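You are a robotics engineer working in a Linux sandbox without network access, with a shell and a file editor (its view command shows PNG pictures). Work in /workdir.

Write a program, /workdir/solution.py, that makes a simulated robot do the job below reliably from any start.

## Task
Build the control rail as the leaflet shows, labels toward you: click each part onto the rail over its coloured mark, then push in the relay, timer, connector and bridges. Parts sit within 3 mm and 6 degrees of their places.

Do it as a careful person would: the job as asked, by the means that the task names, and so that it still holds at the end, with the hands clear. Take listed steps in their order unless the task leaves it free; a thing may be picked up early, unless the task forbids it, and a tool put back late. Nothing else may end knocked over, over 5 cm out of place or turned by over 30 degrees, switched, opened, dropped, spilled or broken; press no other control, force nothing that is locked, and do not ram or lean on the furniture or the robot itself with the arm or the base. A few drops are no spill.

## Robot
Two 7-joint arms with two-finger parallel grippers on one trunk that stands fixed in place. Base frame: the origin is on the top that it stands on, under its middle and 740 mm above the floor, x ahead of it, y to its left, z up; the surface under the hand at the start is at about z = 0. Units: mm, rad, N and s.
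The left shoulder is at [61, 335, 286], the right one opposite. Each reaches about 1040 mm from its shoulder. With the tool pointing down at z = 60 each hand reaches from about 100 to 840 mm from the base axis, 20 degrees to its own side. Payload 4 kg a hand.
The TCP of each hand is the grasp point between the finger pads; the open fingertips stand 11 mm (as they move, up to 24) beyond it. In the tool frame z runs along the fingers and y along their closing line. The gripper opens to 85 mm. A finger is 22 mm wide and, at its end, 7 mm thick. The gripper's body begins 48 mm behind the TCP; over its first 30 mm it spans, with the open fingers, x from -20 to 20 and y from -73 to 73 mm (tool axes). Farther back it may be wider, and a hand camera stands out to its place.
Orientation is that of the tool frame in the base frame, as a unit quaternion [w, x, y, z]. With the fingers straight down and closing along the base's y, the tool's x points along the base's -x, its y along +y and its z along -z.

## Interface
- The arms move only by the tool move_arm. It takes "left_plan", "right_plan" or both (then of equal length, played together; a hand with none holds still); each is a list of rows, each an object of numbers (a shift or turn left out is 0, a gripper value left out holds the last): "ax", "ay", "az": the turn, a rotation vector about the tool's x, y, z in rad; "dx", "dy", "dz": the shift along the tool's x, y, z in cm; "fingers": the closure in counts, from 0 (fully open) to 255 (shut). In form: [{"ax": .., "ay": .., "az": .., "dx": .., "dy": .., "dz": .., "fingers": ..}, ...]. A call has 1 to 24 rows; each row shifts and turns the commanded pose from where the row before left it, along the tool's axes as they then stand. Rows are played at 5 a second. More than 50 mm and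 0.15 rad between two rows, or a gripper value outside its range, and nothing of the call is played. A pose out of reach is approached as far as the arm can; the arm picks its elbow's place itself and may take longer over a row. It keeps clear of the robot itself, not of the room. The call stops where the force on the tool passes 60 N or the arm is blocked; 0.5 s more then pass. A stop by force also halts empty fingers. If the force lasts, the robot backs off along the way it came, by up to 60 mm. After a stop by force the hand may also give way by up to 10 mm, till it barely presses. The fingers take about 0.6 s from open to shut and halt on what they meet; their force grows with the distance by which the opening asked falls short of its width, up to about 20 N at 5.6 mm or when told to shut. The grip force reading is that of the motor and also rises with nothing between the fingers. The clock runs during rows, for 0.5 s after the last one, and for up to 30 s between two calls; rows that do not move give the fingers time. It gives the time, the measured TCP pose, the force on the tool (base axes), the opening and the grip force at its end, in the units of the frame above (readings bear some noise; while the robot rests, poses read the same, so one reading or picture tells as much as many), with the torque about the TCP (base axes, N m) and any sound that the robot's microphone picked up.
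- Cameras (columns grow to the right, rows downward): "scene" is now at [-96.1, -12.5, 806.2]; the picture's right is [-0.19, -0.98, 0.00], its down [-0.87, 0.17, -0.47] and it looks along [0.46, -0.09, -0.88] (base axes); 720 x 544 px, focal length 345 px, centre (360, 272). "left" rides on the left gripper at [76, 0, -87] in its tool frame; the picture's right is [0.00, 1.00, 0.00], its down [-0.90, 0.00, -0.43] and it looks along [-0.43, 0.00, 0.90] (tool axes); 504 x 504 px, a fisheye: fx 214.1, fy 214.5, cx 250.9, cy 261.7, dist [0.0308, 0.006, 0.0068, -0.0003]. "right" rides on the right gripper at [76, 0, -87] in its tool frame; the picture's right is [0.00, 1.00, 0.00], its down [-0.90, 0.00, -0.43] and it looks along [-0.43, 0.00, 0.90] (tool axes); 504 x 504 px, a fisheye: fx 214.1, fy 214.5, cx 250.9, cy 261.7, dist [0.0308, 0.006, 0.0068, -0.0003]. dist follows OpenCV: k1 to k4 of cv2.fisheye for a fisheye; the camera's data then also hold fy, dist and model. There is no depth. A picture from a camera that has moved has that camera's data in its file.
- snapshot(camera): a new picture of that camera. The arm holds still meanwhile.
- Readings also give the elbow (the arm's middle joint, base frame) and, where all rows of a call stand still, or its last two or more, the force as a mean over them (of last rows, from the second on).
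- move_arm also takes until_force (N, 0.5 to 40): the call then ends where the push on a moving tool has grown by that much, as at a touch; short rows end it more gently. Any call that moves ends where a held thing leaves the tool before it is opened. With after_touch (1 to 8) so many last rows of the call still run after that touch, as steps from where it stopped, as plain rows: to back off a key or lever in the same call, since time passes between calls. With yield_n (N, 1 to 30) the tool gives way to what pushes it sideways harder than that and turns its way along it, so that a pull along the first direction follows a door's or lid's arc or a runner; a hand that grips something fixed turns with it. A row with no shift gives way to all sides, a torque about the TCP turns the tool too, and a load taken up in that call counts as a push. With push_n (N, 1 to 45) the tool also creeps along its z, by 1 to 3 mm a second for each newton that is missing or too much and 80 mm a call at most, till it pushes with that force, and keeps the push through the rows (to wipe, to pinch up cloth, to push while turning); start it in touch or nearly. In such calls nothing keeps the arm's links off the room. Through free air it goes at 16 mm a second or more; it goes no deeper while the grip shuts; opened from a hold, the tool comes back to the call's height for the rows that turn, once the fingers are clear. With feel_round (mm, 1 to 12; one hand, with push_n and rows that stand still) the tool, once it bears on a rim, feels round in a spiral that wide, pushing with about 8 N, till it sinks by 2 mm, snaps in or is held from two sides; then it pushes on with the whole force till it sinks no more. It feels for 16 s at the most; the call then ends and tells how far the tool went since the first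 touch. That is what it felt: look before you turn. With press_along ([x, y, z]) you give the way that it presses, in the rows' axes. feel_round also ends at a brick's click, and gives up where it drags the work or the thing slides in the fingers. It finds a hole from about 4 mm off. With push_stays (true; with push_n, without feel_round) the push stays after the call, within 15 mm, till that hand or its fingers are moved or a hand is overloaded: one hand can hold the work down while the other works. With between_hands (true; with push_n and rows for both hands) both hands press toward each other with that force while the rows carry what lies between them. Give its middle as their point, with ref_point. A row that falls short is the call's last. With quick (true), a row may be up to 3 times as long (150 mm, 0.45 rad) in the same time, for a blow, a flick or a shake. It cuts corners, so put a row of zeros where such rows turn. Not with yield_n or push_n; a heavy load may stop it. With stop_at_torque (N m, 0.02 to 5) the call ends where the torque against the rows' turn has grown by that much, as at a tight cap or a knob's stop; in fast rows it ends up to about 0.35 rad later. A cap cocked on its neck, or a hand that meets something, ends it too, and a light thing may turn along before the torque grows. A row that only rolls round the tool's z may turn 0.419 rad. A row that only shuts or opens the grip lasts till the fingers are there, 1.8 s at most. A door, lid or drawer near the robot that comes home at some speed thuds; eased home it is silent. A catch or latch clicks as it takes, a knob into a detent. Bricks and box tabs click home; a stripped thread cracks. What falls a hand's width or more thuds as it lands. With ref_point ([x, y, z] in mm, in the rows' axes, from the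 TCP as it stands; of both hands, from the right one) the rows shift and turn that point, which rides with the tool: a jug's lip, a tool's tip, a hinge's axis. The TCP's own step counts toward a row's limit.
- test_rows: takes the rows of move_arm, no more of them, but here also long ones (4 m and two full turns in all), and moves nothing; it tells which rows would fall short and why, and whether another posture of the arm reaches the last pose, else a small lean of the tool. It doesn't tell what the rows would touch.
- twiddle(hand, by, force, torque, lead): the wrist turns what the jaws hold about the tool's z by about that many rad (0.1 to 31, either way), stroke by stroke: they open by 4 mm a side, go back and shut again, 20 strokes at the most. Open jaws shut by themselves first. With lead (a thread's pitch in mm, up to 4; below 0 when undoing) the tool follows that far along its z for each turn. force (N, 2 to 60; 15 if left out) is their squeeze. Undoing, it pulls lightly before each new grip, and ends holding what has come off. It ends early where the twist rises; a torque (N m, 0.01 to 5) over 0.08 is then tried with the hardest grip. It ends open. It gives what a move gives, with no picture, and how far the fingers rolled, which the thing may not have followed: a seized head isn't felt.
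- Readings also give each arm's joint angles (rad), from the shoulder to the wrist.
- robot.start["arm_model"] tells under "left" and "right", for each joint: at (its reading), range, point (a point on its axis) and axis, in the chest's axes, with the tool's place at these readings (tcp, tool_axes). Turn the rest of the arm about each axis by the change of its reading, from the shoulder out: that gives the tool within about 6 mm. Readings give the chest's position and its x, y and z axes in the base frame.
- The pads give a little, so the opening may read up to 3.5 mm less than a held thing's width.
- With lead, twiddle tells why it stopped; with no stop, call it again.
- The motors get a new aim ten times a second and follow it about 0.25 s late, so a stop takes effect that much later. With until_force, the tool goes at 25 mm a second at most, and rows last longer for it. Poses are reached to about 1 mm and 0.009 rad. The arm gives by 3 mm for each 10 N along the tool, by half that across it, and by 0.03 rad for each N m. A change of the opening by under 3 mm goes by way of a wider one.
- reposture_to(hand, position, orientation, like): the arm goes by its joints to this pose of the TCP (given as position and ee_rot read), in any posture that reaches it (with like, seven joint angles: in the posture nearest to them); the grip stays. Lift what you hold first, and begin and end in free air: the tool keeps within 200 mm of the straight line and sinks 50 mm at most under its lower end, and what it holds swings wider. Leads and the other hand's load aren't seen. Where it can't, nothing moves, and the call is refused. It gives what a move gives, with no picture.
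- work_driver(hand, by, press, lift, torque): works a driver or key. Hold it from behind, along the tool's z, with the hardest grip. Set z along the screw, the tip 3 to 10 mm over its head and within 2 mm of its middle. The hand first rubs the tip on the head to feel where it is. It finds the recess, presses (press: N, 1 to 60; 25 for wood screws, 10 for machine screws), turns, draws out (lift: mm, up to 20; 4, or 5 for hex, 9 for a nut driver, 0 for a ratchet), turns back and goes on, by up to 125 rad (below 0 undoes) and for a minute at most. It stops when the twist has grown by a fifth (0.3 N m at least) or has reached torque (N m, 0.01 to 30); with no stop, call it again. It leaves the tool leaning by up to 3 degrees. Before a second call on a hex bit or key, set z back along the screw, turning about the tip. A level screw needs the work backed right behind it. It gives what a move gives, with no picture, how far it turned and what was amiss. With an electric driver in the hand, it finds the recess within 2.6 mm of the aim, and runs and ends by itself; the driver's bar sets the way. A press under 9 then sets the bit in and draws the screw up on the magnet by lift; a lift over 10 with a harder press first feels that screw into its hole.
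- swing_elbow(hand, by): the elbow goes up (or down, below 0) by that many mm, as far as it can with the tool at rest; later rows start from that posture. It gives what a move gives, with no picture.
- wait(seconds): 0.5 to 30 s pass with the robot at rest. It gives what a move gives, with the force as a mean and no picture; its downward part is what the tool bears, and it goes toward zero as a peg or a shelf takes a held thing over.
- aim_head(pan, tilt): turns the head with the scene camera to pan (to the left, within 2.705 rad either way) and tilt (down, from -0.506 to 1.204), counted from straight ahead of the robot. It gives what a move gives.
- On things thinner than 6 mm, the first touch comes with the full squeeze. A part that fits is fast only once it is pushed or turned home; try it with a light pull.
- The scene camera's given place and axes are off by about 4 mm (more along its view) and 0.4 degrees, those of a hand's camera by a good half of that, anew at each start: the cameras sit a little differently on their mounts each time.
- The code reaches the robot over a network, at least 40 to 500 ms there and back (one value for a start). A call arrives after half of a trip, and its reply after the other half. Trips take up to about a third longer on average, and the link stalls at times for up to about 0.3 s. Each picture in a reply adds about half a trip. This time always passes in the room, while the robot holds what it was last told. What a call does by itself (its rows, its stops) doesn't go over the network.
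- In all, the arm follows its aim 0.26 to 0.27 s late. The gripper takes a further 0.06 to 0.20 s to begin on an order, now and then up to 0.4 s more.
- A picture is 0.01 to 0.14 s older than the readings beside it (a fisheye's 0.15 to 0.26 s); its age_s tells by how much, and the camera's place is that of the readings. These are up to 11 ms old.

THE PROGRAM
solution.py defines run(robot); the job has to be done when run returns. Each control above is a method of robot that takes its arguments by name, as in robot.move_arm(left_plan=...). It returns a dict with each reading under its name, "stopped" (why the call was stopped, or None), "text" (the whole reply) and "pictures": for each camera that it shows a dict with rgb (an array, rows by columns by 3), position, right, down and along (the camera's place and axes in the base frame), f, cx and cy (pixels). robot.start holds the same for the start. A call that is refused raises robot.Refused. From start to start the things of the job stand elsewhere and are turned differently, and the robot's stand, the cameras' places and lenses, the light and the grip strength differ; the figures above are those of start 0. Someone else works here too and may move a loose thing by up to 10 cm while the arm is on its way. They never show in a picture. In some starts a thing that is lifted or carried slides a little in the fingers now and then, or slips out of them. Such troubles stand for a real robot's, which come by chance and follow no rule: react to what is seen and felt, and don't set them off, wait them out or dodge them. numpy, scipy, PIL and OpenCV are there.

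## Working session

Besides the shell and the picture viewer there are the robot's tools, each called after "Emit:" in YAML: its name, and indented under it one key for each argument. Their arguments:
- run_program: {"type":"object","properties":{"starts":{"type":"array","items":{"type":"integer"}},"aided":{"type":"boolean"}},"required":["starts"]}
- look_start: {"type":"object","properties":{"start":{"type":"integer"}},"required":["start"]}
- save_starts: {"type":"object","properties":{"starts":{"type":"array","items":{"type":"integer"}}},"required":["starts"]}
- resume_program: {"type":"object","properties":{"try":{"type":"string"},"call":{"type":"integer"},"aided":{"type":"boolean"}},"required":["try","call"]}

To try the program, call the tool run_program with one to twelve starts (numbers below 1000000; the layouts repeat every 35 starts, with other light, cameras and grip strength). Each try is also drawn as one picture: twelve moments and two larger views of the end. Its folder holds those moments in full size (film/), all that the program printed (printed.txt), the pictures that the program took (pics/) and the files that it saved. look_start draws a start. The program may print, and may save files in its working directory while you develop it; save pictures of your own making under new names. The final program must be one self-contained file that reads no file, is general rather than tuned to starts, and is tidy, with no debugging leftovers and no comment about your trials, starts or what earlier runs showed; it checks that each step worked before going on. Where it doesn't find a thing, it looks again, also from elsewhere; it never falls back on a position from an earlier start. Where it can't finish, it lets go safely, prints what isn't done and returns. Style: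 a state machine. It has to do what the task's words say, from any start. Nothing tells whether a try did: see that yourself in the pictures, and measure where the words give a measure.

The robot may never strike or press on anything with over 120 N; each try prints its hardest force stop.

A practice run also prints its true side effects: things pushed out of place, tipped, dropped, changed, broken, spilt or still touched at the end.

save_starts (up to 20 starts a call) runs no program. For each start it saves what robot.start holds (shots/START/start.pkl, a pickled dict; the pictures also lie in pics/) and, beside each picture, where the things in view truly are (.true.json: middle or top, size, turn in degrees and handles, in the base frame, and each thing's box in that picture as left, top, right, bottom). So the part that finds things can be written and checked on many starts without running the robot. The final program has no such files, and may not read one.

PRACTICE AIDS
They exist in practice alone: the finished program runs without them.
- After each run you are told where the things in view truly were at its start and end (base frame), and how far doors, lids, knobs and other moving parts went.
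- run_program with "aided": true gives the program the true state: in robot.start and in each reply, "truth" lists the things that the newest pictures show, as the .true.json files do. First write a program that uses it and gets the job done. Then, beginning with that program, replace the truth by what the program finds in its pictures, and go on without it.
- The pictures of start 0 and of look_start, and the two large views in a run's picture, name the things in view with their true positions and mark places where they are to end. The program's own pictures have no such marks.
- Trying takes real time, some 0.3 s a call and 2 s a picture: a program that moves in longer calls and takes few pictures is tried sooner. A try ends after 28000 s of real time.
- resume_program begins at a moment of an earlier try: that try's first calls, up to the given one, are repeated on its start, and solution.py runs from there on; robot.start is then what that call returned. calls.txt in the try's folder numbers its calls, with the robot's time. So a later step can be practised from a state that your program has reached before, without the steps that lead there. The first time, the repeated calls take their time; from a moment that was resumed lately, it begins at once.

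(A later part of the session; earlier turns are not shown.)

```bash
cd /workdir; ls; wc -l src/*.py dev/*.py; cat src/a_geometry.py src/b_parts.py src/c_gripper.py
```

```text
data
dev
pics
runs
shots
solution.py
src
start0
tab.py
v
   212 src/a_geometry.py
   130 src/b_parts.py
    50 src/c_gripper.py
   131 src/d_view.py
   147 src/e_search.py
   117 src/f_room.py
   206 src/g_bench.py
   300 src/h_motion.py
    59 dev/base0.py
    99 dev/base1.py
    82 dev/cal0.py
    30 dev/cal1.py
    50 dev/dims.py
    40 dev/dims2.py
    69 dev/dv.py
    19 dev/ex1.py
    26 dev/ex2.py
    35 dev/ex3.py
    23 dev/ex4.py
    79 dev/ex5.py
    14 dev/fake.py
    12 dev/kin0.py
    38 dev/room0.py
    73 dev/sv1.py
    54 dev/vt.py
  2095 total
"""Builds the control rail: finds the parts, clicks them onto the rail and plugs in the rest.

Lengths are in mm and angles in degrees, but for the joints (rad). A pose is a 4 x 4 matrix.
A part's own frame has its origin under its middle, x along the rail, y to its back and z up.
"""
import itertools
import math
from collections import Counter

import cv2
import numpy as np
from scipy.spatial.transform import Rotation

cv2.setNumThreads(1)
inv = np.linalg.inv
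UP = np.array([0., 0., 1.])


# ------------------------------------------------------------------------------------ geometry

def rot(axis, degrees):
    """Rotation matrices about the axis 'x', 'y' or 'z', for one angle or an array of them."""
    angle = np.radians(degrees)
    k = 'xyz'.index(axis)
    i, j = (k + 1) % 3, (k + 2) % 3
    R = np.zeros(np.shape(angle) + (3, 3))
    R[..., k, k] = 1
    R[..., i, i] = R[..., j, j] = np.cos(angle)
    R[..., j, i] = np.sin(angle)
    R[..., i, j] = -np.sin(angle)
    return R


def pose(position=(0, 0, 0), R=np.eye(3)):
    T = np.eye(4)
    T[:3, :3], T[:3, 3] = R, position
    return T


def nudge(step):
    """The pose for a shift and a rotation vector (degrees), given as six numbers."""
    return pose(step[:3], Rotation.from_rotvec(np.radians(step[3:6])).as_matrix())


def raised(T, height):
    return pose(UP * height) @ T


def placed(T, points):
    return np.asarray(points, float) @ T[:3, :3].T + T[:3, 3]


def local(T, points):
    return (np.asarray(points, float) - T[:3, 3]) @ T[:3, :3]


def length(v):
    return np.sqrt(np.einsum('...i,...i', v, v))


def unit(v):
    return v / (length(v)[..., None] + 1e-9)


def angle_of(R):
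    return math.degrees(math.acos(np.clip((np.trace(R[:3, :3]) - 1) / 2, -1, 1)))


def lean_of(direction):
    """Angle between a unit vector and straight up."""
    return math.degrees(math.acos(np.clip(direction[2], -1, 1)))


def heading(direction):
    return math.degrees(math.atan2(direction[1], direction[0]))


def facing_down(position, yaw, pitch=0):
    """A tool pose; its camera lies opposite to the heading yaw, toward which pitch lifts the fingers."""
    return pose(position, rot('z', yaw) @ rot('y', 180 - pitch))


def grid(xs, ys, z=0.):
    X, Y = np.meshgrid(xs, ys, indexing='ij')
    return np.stack([X, Y, np.full(X.shape, float(z))], -1)


def spaced(a, b, step):
    """Evenly spaced points between a and b, the ends left out."""
    a, b = np.asarray(a, float), np.asarray(b, float)
    n = max(1, round(float(np.linalg.norm(b - a)) / step))
    return a + np.multiply.outer((np.arange(n) + .5) / n, b - a)


def box(x, y, z0, z1):
    """A box from two heights and its extent in x and y: a width about 0, or a pair of limits."""
    x, y = [(-v / 2, v / 2) if np.isscalar(v) else v for v in (x, y)]
    return (x[0], y[0], z0), (x[1], y[1], z1)


def outline(x, y, z):
    """The four sides of a level rectangle."""
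    (x0, y0, _), (x1, y1, _) = box(x, y, z, z)
    corners = [(x0, y0, z), (x1, y0, z), (x1, y1, z), (x0, y1, z)]
    return list(zip(corners, corners[1:] + corners[:1]))


class Shape:
    """A union of boxes with printed lines on it, and sample points on its edges and faces."""

    def __init__(self, boxes, lines=(), step=3.):
        self.lo, self.hi = np.array(boxes, float).transpose(1, 0, 2)
        self.bounds = np.array([self.lo.min(0), self.hi.max(0)])
        self.middle, self.size = self.bounds.mean(0), np.ptp(self.bounds, axis=0)
        self.radius = float(length(self.size)) / 2
        self.corners = np.array([c for lo, hi in boxes for c in itertools.product(*zip(lo, hi))], float)
        self.step = step
        self.hull = Shape([self.bounds], step=0) if len(boxes) > 1 else self
        if step:
            self._sample(lines, step)

    def _sample(self, lines, step):
        points, tangents, skin, normals = [], [], [], []
        for lo, hi in zip(self.lo, self.hi):
            for k in range(3):
                along, u, v = np.roll(np.eye(3), -k, 0)
                span = hi - lo
                around = .1 * np.array([u + v, u - v, v - u, -u - v])
                for i, j in itertools.product((0, 1), repeat=2):
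                    a = lo + span * (i * u + j * v)
                    p = spaced(a, a + span * along, step)
                    p = p[(self.distance(p[:, None] + around) < 0).sum(1) % 2 == 1]
                    points += list(p)
                    tangents += [along] * len(p)
                for i, normal in enumerate((-along, along)):
                    a = lo + span * along * i
                    p = spaced(a, a + span * u, 2 * step)[:, None] + spaced(0 * a, span * v, 2 * step)
                    p = p.reshape(-1, 3)
                    p = p[self.distance(p + .1 * normal) > 0]
                    skin += list(p)
                    normals += [normal] * len(p)
        for a, b in lines:
            p = spaced(a, b, step)
            points += list(p)
            tangents += [unit(np.subtract(b, a, dtype=float))] * len(p)
        self.points, self.tangents = np.array(points), np.array(tangents)
        self.skin, self.normals = np.array(skin), np.array(normals)

    def distance(self, points):
        """Signed distance of points, given in the shape's frame."""
        p = points[..., None, :]
        d = np.maximum(self.lo - p, p - self.hi)
        return (length(np.maximum(d, 0)) + np.minimum(d.max(-1), 0)).min(-1)

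    def hides(self, eye, points, margin):
        """Which lines of sight pass through the boxes, grown by a margin."""
        enter, leave = 0., 1.
        for k in range(3):
            start = points[..., k, None]
            rate = 1 / (eye[..., k, None] - start + 1e-7)
            a, b = (self.lo[:, k] - margin - start) * rate, (self.hi[:, k] + margin - start) * rate
            enter, leave = np.maximum(enter, np.minimum(a, b)), np.minimum(leave, np.maximum(a, b))
        return (enter < leave).any(-1)


class Thing:
    """A shape at a pose."""

    def __init__(self, shape, T=np.eye(4)):
        self.shape, self.pose = shape, T

    @property
    def middle(self):
        return placed(self.pose, self.shape.middle)

    @property
    def corners(self):
        return placed(self.pose, self.shape.corners)

    def distance(self, points):
        return self.shape.distance(local(self.pose, points))

    def hides(self, eye, points, margin=.5):
        """Which points it hides from the eye."""
        hidden = np.zeros(len(points), bool)
        near = sight_distance(self.middle[None], eye, points)[:, 0] < self.shape.radius + margin
        if near.any():
            hidden[near] = self.shape.hides(local(self.pose, eye), local(self.pose, points[near]), margin)
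        return hidden


class Balls:
    """A body made of spheres."""

    def __init__(self, centres, radii):
        self.centres = np.asarray(centres, float)
        self.radii = np.broadcast_to(np.asarray(radii, float), self.centres.shape[:-1])

    def distance(self, points):
        squares = (points ** 2).sum(-1)[..., None] - 2 * points @ self.centres.T + (self.centres ** 2).sum(1)
        return (np.sqrt(np.maximum(squares, 0)) - self.radii).min(-1)

    def hides(self, eye, points, margin=4.):
        return (sight_distance(self.centres, eye, points) < self.radii + margin).any(1)


def sight_distance(centres, eye, points):
    """How near each line from a point to the eye comes to each centre."""
    rays, to = points - eye, centres - eye
    dots, squares = rays @ to.T, (rays ** 2).sum(1)[:, None] + 1e-9
    t = np.clip(dots / squares, 0, 1)
    return np.sqrt(np.maximum((to ** 2).sum(1) - 2 * t * dots + t * t * squares, 0))


# ------------------------------------------------------------------------------- the kit's parts

BOARD_TOP, RAIL_TOP, FOOT = 11.7, 19.4, 5.7
SEAT = RAIL_TOP - FOOT
TRAY_TOP, TRAY_FLOOR = 16., 4.
COLOURS = ['plain', 'dark', 'red', 'orange', 'yellow', 'green', 'teal', 'blue']


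def footed(width, span, top):
    """A body on the two feet that reach round the rail."""
    return [box(width, span, FOOT, top), box(width, (18.6, span / 2), 0, FOOT), box(width, (-span / 2, -18.6), 0, FOOT)]


def pocketed(width, span, floor, top, x, y):
    """A footed body with a pocket, x wide, between the limits y."""
    return footed(width, span, floor) + [
        box(width, (-span / 2, y[0]), floor, top), box(width, (y[1], span / 2), floor, top),
        box((-width / 2, -x / 2), y, floor, top), box((x / 2, width / 2), y, floor, top)]


def circles(xs, ys, z, radius=3.2):
    """The borders of screw heads or other round marks."""
    ring = [(radius * math.cos(a), radius * math.sin(a)) for a in np.arange(7) * np.pi / 3]
    return [((x + a[0], y + a[1], z), (x + b[0], y + b[1], z)) for x in xs for y in ys for a, b in zip(ring, ring[1:])]


class Kind:
    """A kind of part. holds are the boxes that may be gripped; to fit it, the first one is gripped along y.

    paint lists boxes within which it has another colour; lines are the borders of its prints."""

    def __init__(self, name, colour, boxes, holds, paint=(), lines=(), step=3., two_way=True):
        self.name, self.colour, self.two_way = name, colour, two_way
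        self.shape = Shape(boxes, lines, step)
        self.holds = [np.array(h, float) for h in holds]
        self.paint = np.full(len(self.shape.skin), COLOURS.index(colour))
        for other, region in paint:
            self.paint[Shape([region], step=0).distance(self.shape.skin) < 0] = COLOURS.index(other)
        self.twins = [np.eye(4), pose(R=rot('z', 180))][:1 + two_way]


def socket(name, colour):
    return Kind(name, colour, pocketed(21.8, 55.8, 20, 27.8, 16.8, (-14.9, 14.9)), [box(22, 56, 2, 28)],
                [('plain', box(16, y, 27, 29)) for y in ((-25, -19), (19, 25))], circles((-5, 5), (-22, 22), 27.8))


def terminal(name, colour, paint=(), lines=outline(4.6, 4.6, 45.8)):
    labels = [('plain', box(10, y, 30, 32)) for y in ((-25, -18.5), (18.5, 25))]
    return Kind(name, colour, footed(11.9, 51.8, 31) + [box(11.9, 36, 31, 45.8)],
                [box(12, 36, 31, 46), box(12, 52, 2, 31)], labels + list(paint), lines + circles([0], (-11.5, 11.5), 45.8))


def plug(name, colour, x, y, z, marks, lines):
    return Kind(name, colour, [box(x - .7, y - .7, .1, z - .4)], [box(x, y, 0, z)],
                [('dark', box(mx, my, z - 1, z)) for mx, my in marks], lines, step=2.)


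def bridge(name, colour):
    pins = [box((x - 1.7, x + 1.7), 2.4, 1.5, 11.3) for x in (-6.2, 6.2)]
    return Kind(name, colour, [box(22.3, 8.4, 11.3, 26.7)] + pins, [box(23, 9, 11, 27)],
                [('plain', box(30, 30, 0, 11.2))], step=2.)


SUPPLY = Kind('power supply', 'plain', pocketed(39.6, 55.9, 47, 55.9, 24.8, (-21.5, -10.6)), [box(40, 56, 6, 56)],
              [('blue', box(34, (-4, 24), 55, 57))], outline(34, (-4, 24), 55.9), step=4., two_way=False)
TOGGLE = box(13.4, (-13.9, -7.5), 55.8, 62.3)
BREAKER = Kind('breaker', 'plain', footed(17.8, 55.9, 39.6) + [box(17.8, 35.8, 39.6, 55.8), TOGGLE],
               [box(18, 36, 40, 56), box(18, 56, 2, 40)], [('dark', box(14, (-14, -7), 56, 63))],
               circles([0], (-23, 23), 39.6), two_way=False)
BLACK_SOCKET, TEAL_SOCKET = socket('black socket', 'dark'), socket('teal socket', 'teal')
GREY, BLUE = terminal('grey terminal', 'plain'), terminal('blue terminal', 'blue')
GREEN = terminal('green terminal', 'green', [('yellow', box(13, 13, 15, 47))], outline(11.9, 13, 45.8)[::2])
END_STOP = Kind('end stop', 'dark', footed(9.7, 45.8, 21.2) + [box(9.7, 29.6, 21.2, 37.5)],
                [box(10, 30, 21, 38), box(10, 46, 2, 21)], lines=circles([0], [0], 37.5))
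RELAY = plug('relay', 'orange', 16, 29, 36, [(7, 12)], outline(7, 12, 35.6))
TIMER = plug('timer', 'yellow', 16, 29, 36, [(8, 9)], circles([0], [0], 35.6, 5.5))
CONNECTOR = plug('connector', 'green', 24, 10, 26, [], circles((-7.5, 0, 7.5), [0], 25.6, 1.8))
RED_BRIDGE, BLUE_BRIDGE = bridge('red bridge', 'red'), bridge('blue bridge', 'blue')
BRIDGES = (RED_BRIDGE, BLUE_BRIDGE)

# The leaflet's steps: the rail's parts from the left, then each plug with its hosts and its seat in them.
ON_RAIL = [SUPPLY, BREAKER, BLACK_SOCKET, TEAL_SOCKET] + 4 * [GREY] + 2 * [BLUE] + 2 * [GREEN] + [END_STOP]
PLUGS = [(RELAY, (2,), (0, 0, 20)), (TIMER, (3,), (0, 0, 20)), (CONNECTOR, (0,), (0, -16.05, 47)),
         (RED_BRIDGE, (4, 5), (0, 0, 35)), (RED_BRIDGE, (6, 7), (0, 0, 35)), (BLUE_BRIDGE, (8, 9), (0, 0, 35))]
KIT = ON_RAIL + [kind for kind, _, _ in PLUGS]
KINDS = list(dict.fromkeys(KIT))
VIVID = [kind for kind in KINDS if kind.paint.max() > 1]
WIDTHS = np.array([np.ptp(kind.holds[0][:, 0]) for kind in ON_RAIL])
MARKS = np.cumsum(WIDTHS + .4) - (WIDTHS + .4) / 2 - (WIDTHS + .4).sum() / 2


def board_shape():
    """The board with its rail, its own end stop and its marks, about the middle of the marks."""
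    lines = []
    borders = [-106.1, 106.1] + [MARKS[i] - WIDTHS[i] / 2 - .2 for i in (2, 3, 4, 8, 10, 12)]
    for s in (-1, 1):
        lines += [((u - w / 2 + 2, s * 39.45, BOARD_TOP), (u + w / 2 - 2, s * 39.45, BOARD_TOP))
                  for u, w in zip(MARKS, WIDTHS)]
        lines += [((u, s * y, BOARD_TOP), (u, s * (y + 4), BOARD_TOP)) for u in borders for y in (22, 26, 30, 34)]
    rail = [box((-131.9, 126.9), y, RAIL_TOP - 1, RAIL_TOP) for y in ((12.5, 17.55), (-17.55, -12.5))]
    stop = [box((-116.8, -107.1), 45.6, RAIL_TOP, 34.8), box((-116.8, -107.1), 29.6, 34.8, 51)]
    return Shape([box((-152.4, 146.7), 119.55, 0, BOARD_TOP)] + rail + stop, lines, 6.)


def tray_shape(pockets):
    """A tray with pockets, each given by its middle and its size."""
    holes = sorted((x - w / 2, x + w / 2, y - d / 2, y + d / 2) for x, y, w, d in pockets)
    levels = sorted({-105, 105} | {y for hole in holes for y in hole[2:]})
    boxes = [box(200, 210, 0, TRAY_FLOOR)]
    for band in zip(levels, levels[1:]):
        walls = [-100] + [x for hole in holes if hole[2] < np.mean(band) < hole[3] for x in hole[:2]] + [100]
        boxes += [box(span, band, TRAY_FLOOR, TRAY_TOP) for span in zip(walls[::2], walls[1::2])]
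    return Shape(boxes, step=6.)


BOARD = board_shape()
POCKETS = [[(x, y, 13, 53) for x in (-72, -36, 0, 36) for y in (67.3, -18.5)] + [(72, 67.3, 11, 47)]
           + [(x, -85.5, 17, 5) for x in (-60, 0, 60)],
           [(x, 44.5, w, 57) for x, w in ((-70, 41), (-12, 23), (30, 23), (69.5, 19))]
           + [(-60, -50, 17, 30), (0, -50, 17, 30), (60, -50, 25, 11)]]
TRAYS = [tray_shape(pockets) for pockets in POCKETS]
SHEET = Shape([box(420, (0, 5), 0, 297)], step=12.)


class Part(Thing):
    def __init__(self, kind, T, score=0.):
        super().__init__(kind.shape, T)
        self.kind, self.score = kind, score


# ------------------------------------------------------------------------------------- gripper

PAD_WIDTH = 22.
CAMERA = np.array([76., 0., -87.])


def tip_reach(gap):
    """How far the fingertips stand beyond the TCP at an opening."""
    return math.sqrt(57.3 ** 2 - (gap / 2 - 5.3) ** 2) - 32.7


def closure(gap):
    return int(np.clip((85.2 - gap) / .334, 0, 255))


def finger_links(gap):
    """One finger's links as (spheres' centres, radius), in the tool frame."""
    y, tip = gap / 2, tip_reach(gap)
    knuckle, root = np.array([y + 7.5, tip - 44.5]), np.array([13.2, -77.5])
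    elbow = np.array([y + 25.5, tip - 51])
    swing = math.atan2(*(knuckle - root)[::-1]) - .87
    crank = np.array([30.6, -83.5]) + 31.7 * np.array([math.cos(swing - .12), math.sin(swing - .12)])

    def link(a, b, xs, n):
        return np.array([(x, *p) for x in xs for p in np.linspace(a, b, n)])

    pad = [(x, y + dy, tip - dz) for dy in (0, 7.5) for dz in (0, 4, 9, 15, 22, 30, 38)
           for x in np.linspace(-11, 11, 7 if dz == 0 else 3)]
    return [(np.array(pad), 0.), (link((y + 9.5, tip - 10), (y + 9.5, tip - 28), (-3.5, 3.5), 4), 4.),
            (link((y + 10, tip - 32), elbow, (-6.5, 6.5), 4), 7.), (link(knuckle, root, (-12, 0, 12), 7), 7.5),
            (link(elbow, crank, (-7, 7), 5), 8.)]


PALM = [(np.array([(x, y, -86.) for x in (-18, 18) for y in (-24, 0, 24)]), 20.),
        (np.array([(x, y, -68.) for x in (-31, 31) for y in (-17, 0, 17)]), 7.), (np.array([(0, 0, -118.)]), 42.)]
CAMERA_HOUSING = [(np.array([(78, 0, -103.), (56, 0, -122.)]), 24.),
                  (np.array([(58, y, -158.) for y in (-26, 0, 26)]), 23.)]


def hand_pieces(gap):
    links = finger_links(gap)
    return links + [(p * (1, -1, 1), r) for p, r in links] + PALM


def hand_balls(gap):
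    """The gripper with its camera, in the tool frame."""
    pieces = hand_pieces(gap) + CAMERA_HOUSING
    return Balls(np.concatenate([p for p, _ in pieces]), np.concatenate([[r] * len(p) for p, r in pieces]))
```

```bash
cd /workdir; cat src/d_view.py src/e_search.py
```

```text
# ------------------------------------------------------------------------------------ pictures

def sample(image, pixels):
    """The image's values at sub-pixel places; 0 outside of it."""
    flat = np.asarray(pixels, np.float32).reshape(-1, 2)
    spare = -len(flat) % 256
    table = np.concatenate([flat, np.zeros((spare + 256 * (len(flat) == 0), 2), np.float32)]).reshape(-1, 256, 2)
    values = cv2.remap(image, table, None, cv2.INTER_LINEAR).reshape((-1,) + image.shape[2:])
    return values[:len(flat)].reshape(np.shape(pixels)[:-1] + image.shape[2:])


class View:
    """A picture with its camera. A hand camera's view also knows its tool pose and its own fingers."""

    def __init__(self, picture, mount=np.eye(4), tool=None, gap=85., bodies=()):
        self.rgb = np.ascontiguousarray(picture['rgb'], np.uint8)
        axes = np.array([picture[k] for k in ('right', 'down', 'along')], float).T
        self.given = pose(picture['position'], Rotation.from_matrix(axes).as_matrix())
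        self.pose = self.given @ mount
        self.focal = np.array([picture['f'], picture.get('fy', picture['f'])], float)
        self.centre = np.array([picture['cx'], picture['cy']], float)
        self.lens = picture['dist'] if picture.get('model') == 'fisheye' else None
        self.tool, self.gap, self.bodies = tool, gap, list(bodies)
        self.free = np.zeros(self.rgb.shape[:2], np.uint8)
        self.free[4:-4, 4:-4] = 1
        if tool is not None:
            self._mask_hand()
        self.white = np.log(np.median(self.rgb[::8, ::8][self.free[::8, ::8] > 0], 0) + 6)    # the table's colour
        self.cells = None                                                                    # the table's cells in sight

    def _mask_hand(self):
        rows, columns = np.indices(self.free.shape)
        self.free[np.hypot(columns - self.centre[0], rows - self.centre[1]) > .48 * len(self.free)] = 0
        directions = unit(np.array([d for d in itertools.product((-1., 0., 1.), repeat=3) if any(d)]))
        for centres, radius in hand_pieces(self.gap):
            skin = (centres[:, None] + directions * (radius + 1.2)).reshape(-1, 3)
            hull = cv2.convexHull(self.project(placed(self.tool, skin)).round().astype(np.int32))
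            cv2.fillConvexPoly(self.free, hull, 0)

    @property
    def eye(self):
        return self.pose[:3, 3]

    def project(self, points, T=None):
        p = local(self.pose if T is None else T, points)
        if self.lens is None:
            return p[..., :2] / np.maximum(p[..., 2:], 1e-3) * self.focal + self.centre
        r = length(p[..., :2]) + 1e-9
        angle = np.arctan2(r, p[..., 2])
        k, a2 = self.lens, angle * angle
        scale = angle * (1 + a2 * (k[0] + a2 * (k[1] + a2 * (k[2] + a2 * k[3])))) / r
        return p[..., :2] * scale[..., None] * self.focal + self.centre

    def shows(self, points, blockers=()):
        """Which points are in the picture and not hidden."""
        seen = sample(self.free, self.project(points)) > 0
        for body in itertools.chain(self.bodies, blockers):
            if seen.any():
                seen[seen] = ~body.hides(self.eye, points[seen])
        return seen

    def edges_of(self, shape, T, blockers=()):
        """The shape's edge samples that can be seen: their numbers, pixels and normals in the picture."""
        index = np.flatnonzero(~shape.hides(local(T, self.eye), shape.points, -.12))
        index = index[self.shows(placed(T, shape.points[index]), blockers)]
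        points = placed(T, shape.points[index])
        pixels = self.project(points)
        along = self.project(points + shape.tangents[index] @ T[:3, :3].T) - pixels
        keep = length(along) * length(points - self.eye) > .25 * self.focal[0]
        return index[keep], pixels[keep], unit(along[keep])[:, ::-1] * (1, -1)

    def gradients(self, points, pixels, normals):
        """How far each point's image moves along its normal when the point moves 1 mm in x, y and z."""
        return ((self.project(points[:, None] + .1 * np.eye(3)) - pixels[:, None]) * normals[:, None]).sum(2) * 10

    def steps(self, pixels, normals, reach):
        """Colour steps along each normal: their offsets in pixels and their strengths, 0 to 1."""
        offsets = np.arange(-reach - 1.5, reach + 1.6, .5)
        line = pixels[:, None] + normals[:, None] * offsets[:, None]
        aside = (normals[:, ::-1] * (1, -1))[:, None]
        image = self.rgb.astype(np.float32)
        profile = sum(sample(image, line + s * aside) for s in (-1, 0, 1)) / 3
        slope = length(profile[:, 3:] - profile[:, :-3])
        level = length(profile[:, 4:-1] + profile[:, 1:-4]) / 2 + 50
        offsets = (offsets[3:] + offsets[:-3]) / 2
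        before, here, after = slope[:, :-2], slope[:, 1:-1], slope[:, 2:]
        peak = (here > before) & (here >= after)
        shift = np.where(peak, .25 * (before - after) / np.minimum(before - 2 * here + after, -1e-6), 0)
        strength = np.maximum(here / level - .012, 0)
        return offsets[1:-1] + shift, peak * strength / (strength + .035)


ON_PLANE = np.eye(6)[[0, 1, 5]]
ANY_WAY = np.eye(6)


def solve(J, offsets, strengths, span, stiffness):
    """The step that moves the edge samples (by J, in pixels) onto colour steps, and their support."""
    step = np.zeros(J.shape[1])
    for spread in np.geomspace(span / 2, max(.55, span / 5), 7):
        weights = strengths ** 2 * np.exp(-.5 * ((offsets - (J @ step)[:, None]) / spread) ** 2)
        total = weights.sum(1)
        weighted = J.T * (total / (total + .12))
        step = np.linalg.solve(weighted @ J + stiffness * np.eye(len(step)),
                               weighted @ ((weights * offsets).sum(1) / (total + 1e-9)))
    near = np.exp(-.5 * ((offsets - (J @ step)[:, None]) / .7) ** 2)
    return step, float((strengths * near).max(1).sum() / (len(J) + 10))


def fit(shape, T, views, blockers=(), freedom=ON_PLANE, reach=(5, 2.5), stiffness=.02):
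    """Moves a shape until its edges lie on the pictures' edges. Gives the pose and its support, 0 to 1.

    The rows of freedom are the allowed shifts and turns about the shape's middle, in base axes."""
    support = 0.
    for span in reach:
        middle = placed(T, shape.middle)
        slopes, offsets, strengths = [], [], []
        for view in views:
            index, pixels, normals = view.edges_of(shape, T, blockers)
            points = placed(T, shape.points[index])
            shift = view.gradients(points, pixels, normals)
            slopes.append(np.c_[shift, np.radians(np.cross(points - middle, shift))] @ freedom.T)
            for store, found in zip((offsets, strengths), view.steps(pixels, normals, span)):
                store.append(found)
        if sum(map(len, slopes)) < 12:
            return T, 0.
        step, support = solve(*map(np.concatenate, (slopes, offsets, strengths)), span, stiffness)
        T = pose(middle) @ nudge(step @ freedom) @ pose(-middle) @ T
    return T, support


# ------------------------------------------------------------------------- searching in pictures

HUES = np.radians([-5, -47, -84, -140, 177, 125])    # of COLOURS[2:], in the plane of log R/G and log B/G
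CHANCE = .3                                          # the support that an edge finds by chance
DIM, UNSEEN = len(COLOURS), len(COLOURS) + 1
AGREEMENT = np.array([    # rows: the expected colour; columns: the seen one, then dim and unseen
    [.05, -.4, -1, -1, -1, -1, -1, -1, 0, 0],
    [-.6, .7, -1, -1, -1, -1, -1, -1, .1, 0],
    [-.7, -.3, 1, -.6, -1, -1, -1, -1, -.6, 0],
    [-.7, -.3, -.3, 1, -.3, -1, -1, -1, -.6, 0],
    [-.7, -.3, -1, -.3, 1, -.3, -1, -1, -.6, 0],
    [-.7, -.3, -1, -1, -.2, 1, -.5, -1, -.6, 0],
    [-.7, -.3, -1, -1, -1, -.5, 1, -.6, -.6, 0],
    [-.7, -.3, -1, -1, -1, -1, -.6, 1, -.6, 0]], np.float32)


def colour_names(rgb, white):
    """Each pixel's number in COLOURS, or DIM; white is the logarithm of the table's colour."""
    r, g, b = (np.log(rgb[..., k].astype(np.float32) + 6) - float(white[k]) for k in range(3))
    names = np.select([r + g + b < -3, r + g + b < -1.8], [COLOURS.index('dark'), DIM], COLOURS.index('plain'))
    vivid = np.hypot(r - g, b - g) > .2
    names[vivid] = 2 + np.cos(np.arctan2(b - g, r - g)[vivid][:, None] - HUES).argmax(1)
    return names


def ridges(rgb):
    """The strength (0 to 1) of the thin edges in a picture, and the direction of their normals."""
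    image = cv2.GaussianBlur(rgb.astype(np.float32), (0, 0), .7)
    gx, gy = cv2.Sobel(image, -1, 1, 0, scale=3 / 16), cv2.Sobel(image, -1, 0, 1, scale=3 / 16)
    xx, xy, yy = (np.einsum('ijk,ijk->ij', a, b) for a, b in ((gx, gx), (gx, gy), (gy, gy)))
    direction = .5 * np.arctan2(2 * xy, xx - yy)
    slope = np.sqrt(.5 * (xx + yy + np.hypot(2 * xy, xx - yy)))
    rows, columns = np.indices(slope.shape, np.float32)
    c, s = np.cos(direction), np.sin(direction)
    beside = np.maximum(*(cv2.remap(slope, columns + k * c, rows + k * s, cv2.INTER_LINEAR) for k in (-1, 1)))
    strength = np.maximum(slope / (length(image) + 50) - .012, 0) * (slope >= beside)
    return strength / (strength + .035), direction


class Patch:
    """A view's surroundings of a place, at about a pixel a mm, as maps of edges and of colours."""

    def __init__(self, view, centre, radius):
        self.view, self.centre = view, centre
        self.zoom = min(1., length(centre - view.eye) / view.focal[0])
        self.size = int(2.4 * radius * self.zoom * view.focal[0] / length(centre - view.eye)) + 20
        self.corner = (view.project(centre) * self.zoom - self.size / 2).round()
        crop = np.c_[self.zoom * np.eye(2), -self.corner]
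        image = view.rgb if self.zoom > .8 else cv2.GaussianBlur(view.rgb, (0, 0), .3 / self.zoom)
        rgb, free = (cv2.warpAffine(a, crop, (self.size, self.size)) for a in (image, view.free))
        strength, direction = ridges(rgb)
        self.edges = np.zeros((8, self.size, self.size), np.float32)
        for k in range(8):
            own = strength * np.clip(2 * np.cos(2 * direction - k * np.pi / 4) - .85, 0, 1)
            near = cv2.dilate(own, cv2.getStructuringElement(cv2.MORPH_CROSS, (3, 3)))
            self.edges[k] = np.maximum(np.maximum(own, .85 * near), .45 * cv2.dilate(near, np.ones((3, 3)))) - CHANCE
        self.edges *= free
        self.names = np.where(free, colour_names(rgb, view.white), UNSEEN)
        self.colours = AGREEMENT.take(self.names, axis=1)

    def discount(self, tray):
        """Takes away the evidence that an empty tray gives."""
        _, pixels, normals = self.view.edges_of(tray.shape, tray.pose)
        reach = normals[:, ::-1] * (1, -1) * 3.5
        strokes = ((pixels * self.zoom - self.corner)[:, None] + np.stack([-reach, reach], 1)).round().astype(np.int32)
        for k, layer in enumerate(self.edges):
            known = np.zeros(layer.shape, np.uint8)
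            cv2.polylines(known, strokes[abs(normals @ (math.cos(k * np.pi / 8), math.sin(k * np.pi / 8))) > .85], False, 1, 2)
            layer[(known > 0) & (layer > 0)] *= .15
        known = np.zeros(self.names.shape, np.uint8)
        for x, y, w, d in POCKETS[TRAYS.index(tray.shape)]:
            rim = placed(tray.pose, [a for a, _ in outline(w + 2, d + 2, TRAY_TOP)] + np.array((x, y, 0)))
            cv2.fillConvexPoly(known, (self.view.project(rim) * self.zoom - self.corner).round().astype(np.int32), 1)
        self.colours[:2, (known > 0) & np.isin(self.names, (1, DIM))] *= .1

    def _gather(self, maps, layer, places, level, weights, owner, count, moves):
        """For each owner and move, the weighted sum of the maps' values at the moved places."""
        low = places[:, 2] < level - 1
        if low.any():
            maps, layer = np.concatenate([maps, np.maximum(maps - .25, 0)]), layer + len(maps) * low
        border = abs(moves).max()
        pixels = self.view.project(places) * self.zoom - self.corner
        columns, rows = np.clip(pixels.round(), border, self.size - 1 - border).astype(int).T
        starts, offsets = ((layer * self.size + rows) * self.size + columns)[:, None], moves @ (1, self.size)
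        ends, weights = np.searchsorted(owner, np.arange(count + 1)), weights.astype(np.float32)
        return np.array([weights[a:b] @ maps.take(starts[a:b] + offsets) for a, b in zip(ends, ends[1:])])

    def scores(self, shape, paint, poses, shifts, level):
        """The evidence for a shape at each pose, moved by each shift. What lies below level may be hidden."""
        view, R, origins = self.view, poses[:, :3, :3], poses[:, :3, 3]
        moves = ((view.project(self.centre + shifts) - view.project(self.centre)) * self.zoom).round().astype(int)
        eyes = np.einsum('ni,nij->nj', view.eye - origins, R)[:, None]
        stride = 2 if len(poses) > 1 else 1

        def in_sight(points):
            owner, index = np.nonzero(~shape.hides(eyes, points[::stride], -.12))
            return owner, index * stride, np.einsum('nij,nj->ni', R[owner], points[index * stride]) + origins[owner]

        owner, index, places = in_sight(shape.points)
        along = view.project(places + np.einsum('nij,nj->ni', R[owner], shape.tangents[index])) - view.project(places)
        layer = (np.arctan2(along[:, 0], -along[:, 1]) * 8 / np.pi).round().astype(int) % 8
        weights = length(along) * length(places - view.eye) / view.focal[0] * shape.step
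        total = self._gather(self.edges, layer, places, level, weights, owner, len(poses), moves)
        if paint is not None:
            owner, index, places = in_sight(shape.skin)
            facing = np.einsum('ni,ni->n', unit(eyes[owner, 0] - shape.skin[index]), shape.normals[index])
            weights = np.maximum(facing, 0) * shape.step ** 2 * .6
            total += self._gather(self.colours, paint[index], places, level, weights, owner, len(poses), moves)
        return total * stride


def sweep_shape(shape, paint, turns, middles, shifts, patches, level=-9., count=1):
    """The best poses of a shape among all turns about given middles and all shifts, with their evidence."""
    poses = np.tile(np.eye(4), (len(turns), 1, 1))
    poses[:, :3, :3], poses[:, :3, 3] = turns, middles - turns @ shape.middle
    scores = sum(patch.scores(shape, paint, poses, shifts, level) for patch in patches) / len(patches)
    found = []
    for _ in range(count):
        i, j = np.unravel_index(scores.argmax(), scores.shape)
        found.append((pose(shifts[j]) @ poses[i], float(scores[i, j])))
        scores[np.einsum('nij,ij->n', turns, turns[i]) > 2.8] = -1e9
    return found


def lattice(span, step, height=0.):
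    """Shifts within a level disc, on as many levels as the height allows."""
    def ticks(limit):
        return step * np.arange(-int(limit / step), int(limit / step) + 1)

    shifts = np.concatenate([grid(ticks(span), ticks(span), z).reshape(-1, 3) for z in ticks(height)])
    return shifts[length(shifts[:, :2]) <= span + 1]


def colour_match(kind, T, views, blockers=()):
    """How well the pictures' colours agree with a part's (-1 to 1), and how much of it they show (mm2)."""
    shape, total, area = kind.shape, 0., 1e-6
    for view in views:
        eye = local(T, view.eye)
        facing = (unit(eye - shape.skin) * shape.normals).sum(1)
        index = np.flatnonzero((facing > .1) & ~shape.hides(eye, shape.skin, -.12))
        index = index[view.shows(placed(T, shape.skin[index]), blockers)]
        seen = colour_names(sample(view.rgb, view.project(placed(T, shape.skin[index]))), view.white)
        total += facing[index] @ AGREEMENT[kind.paint[index], seen]
        area += facing[index].sum()
    return total / area, area * 4 * shape.step ** 2 / len(views)
```

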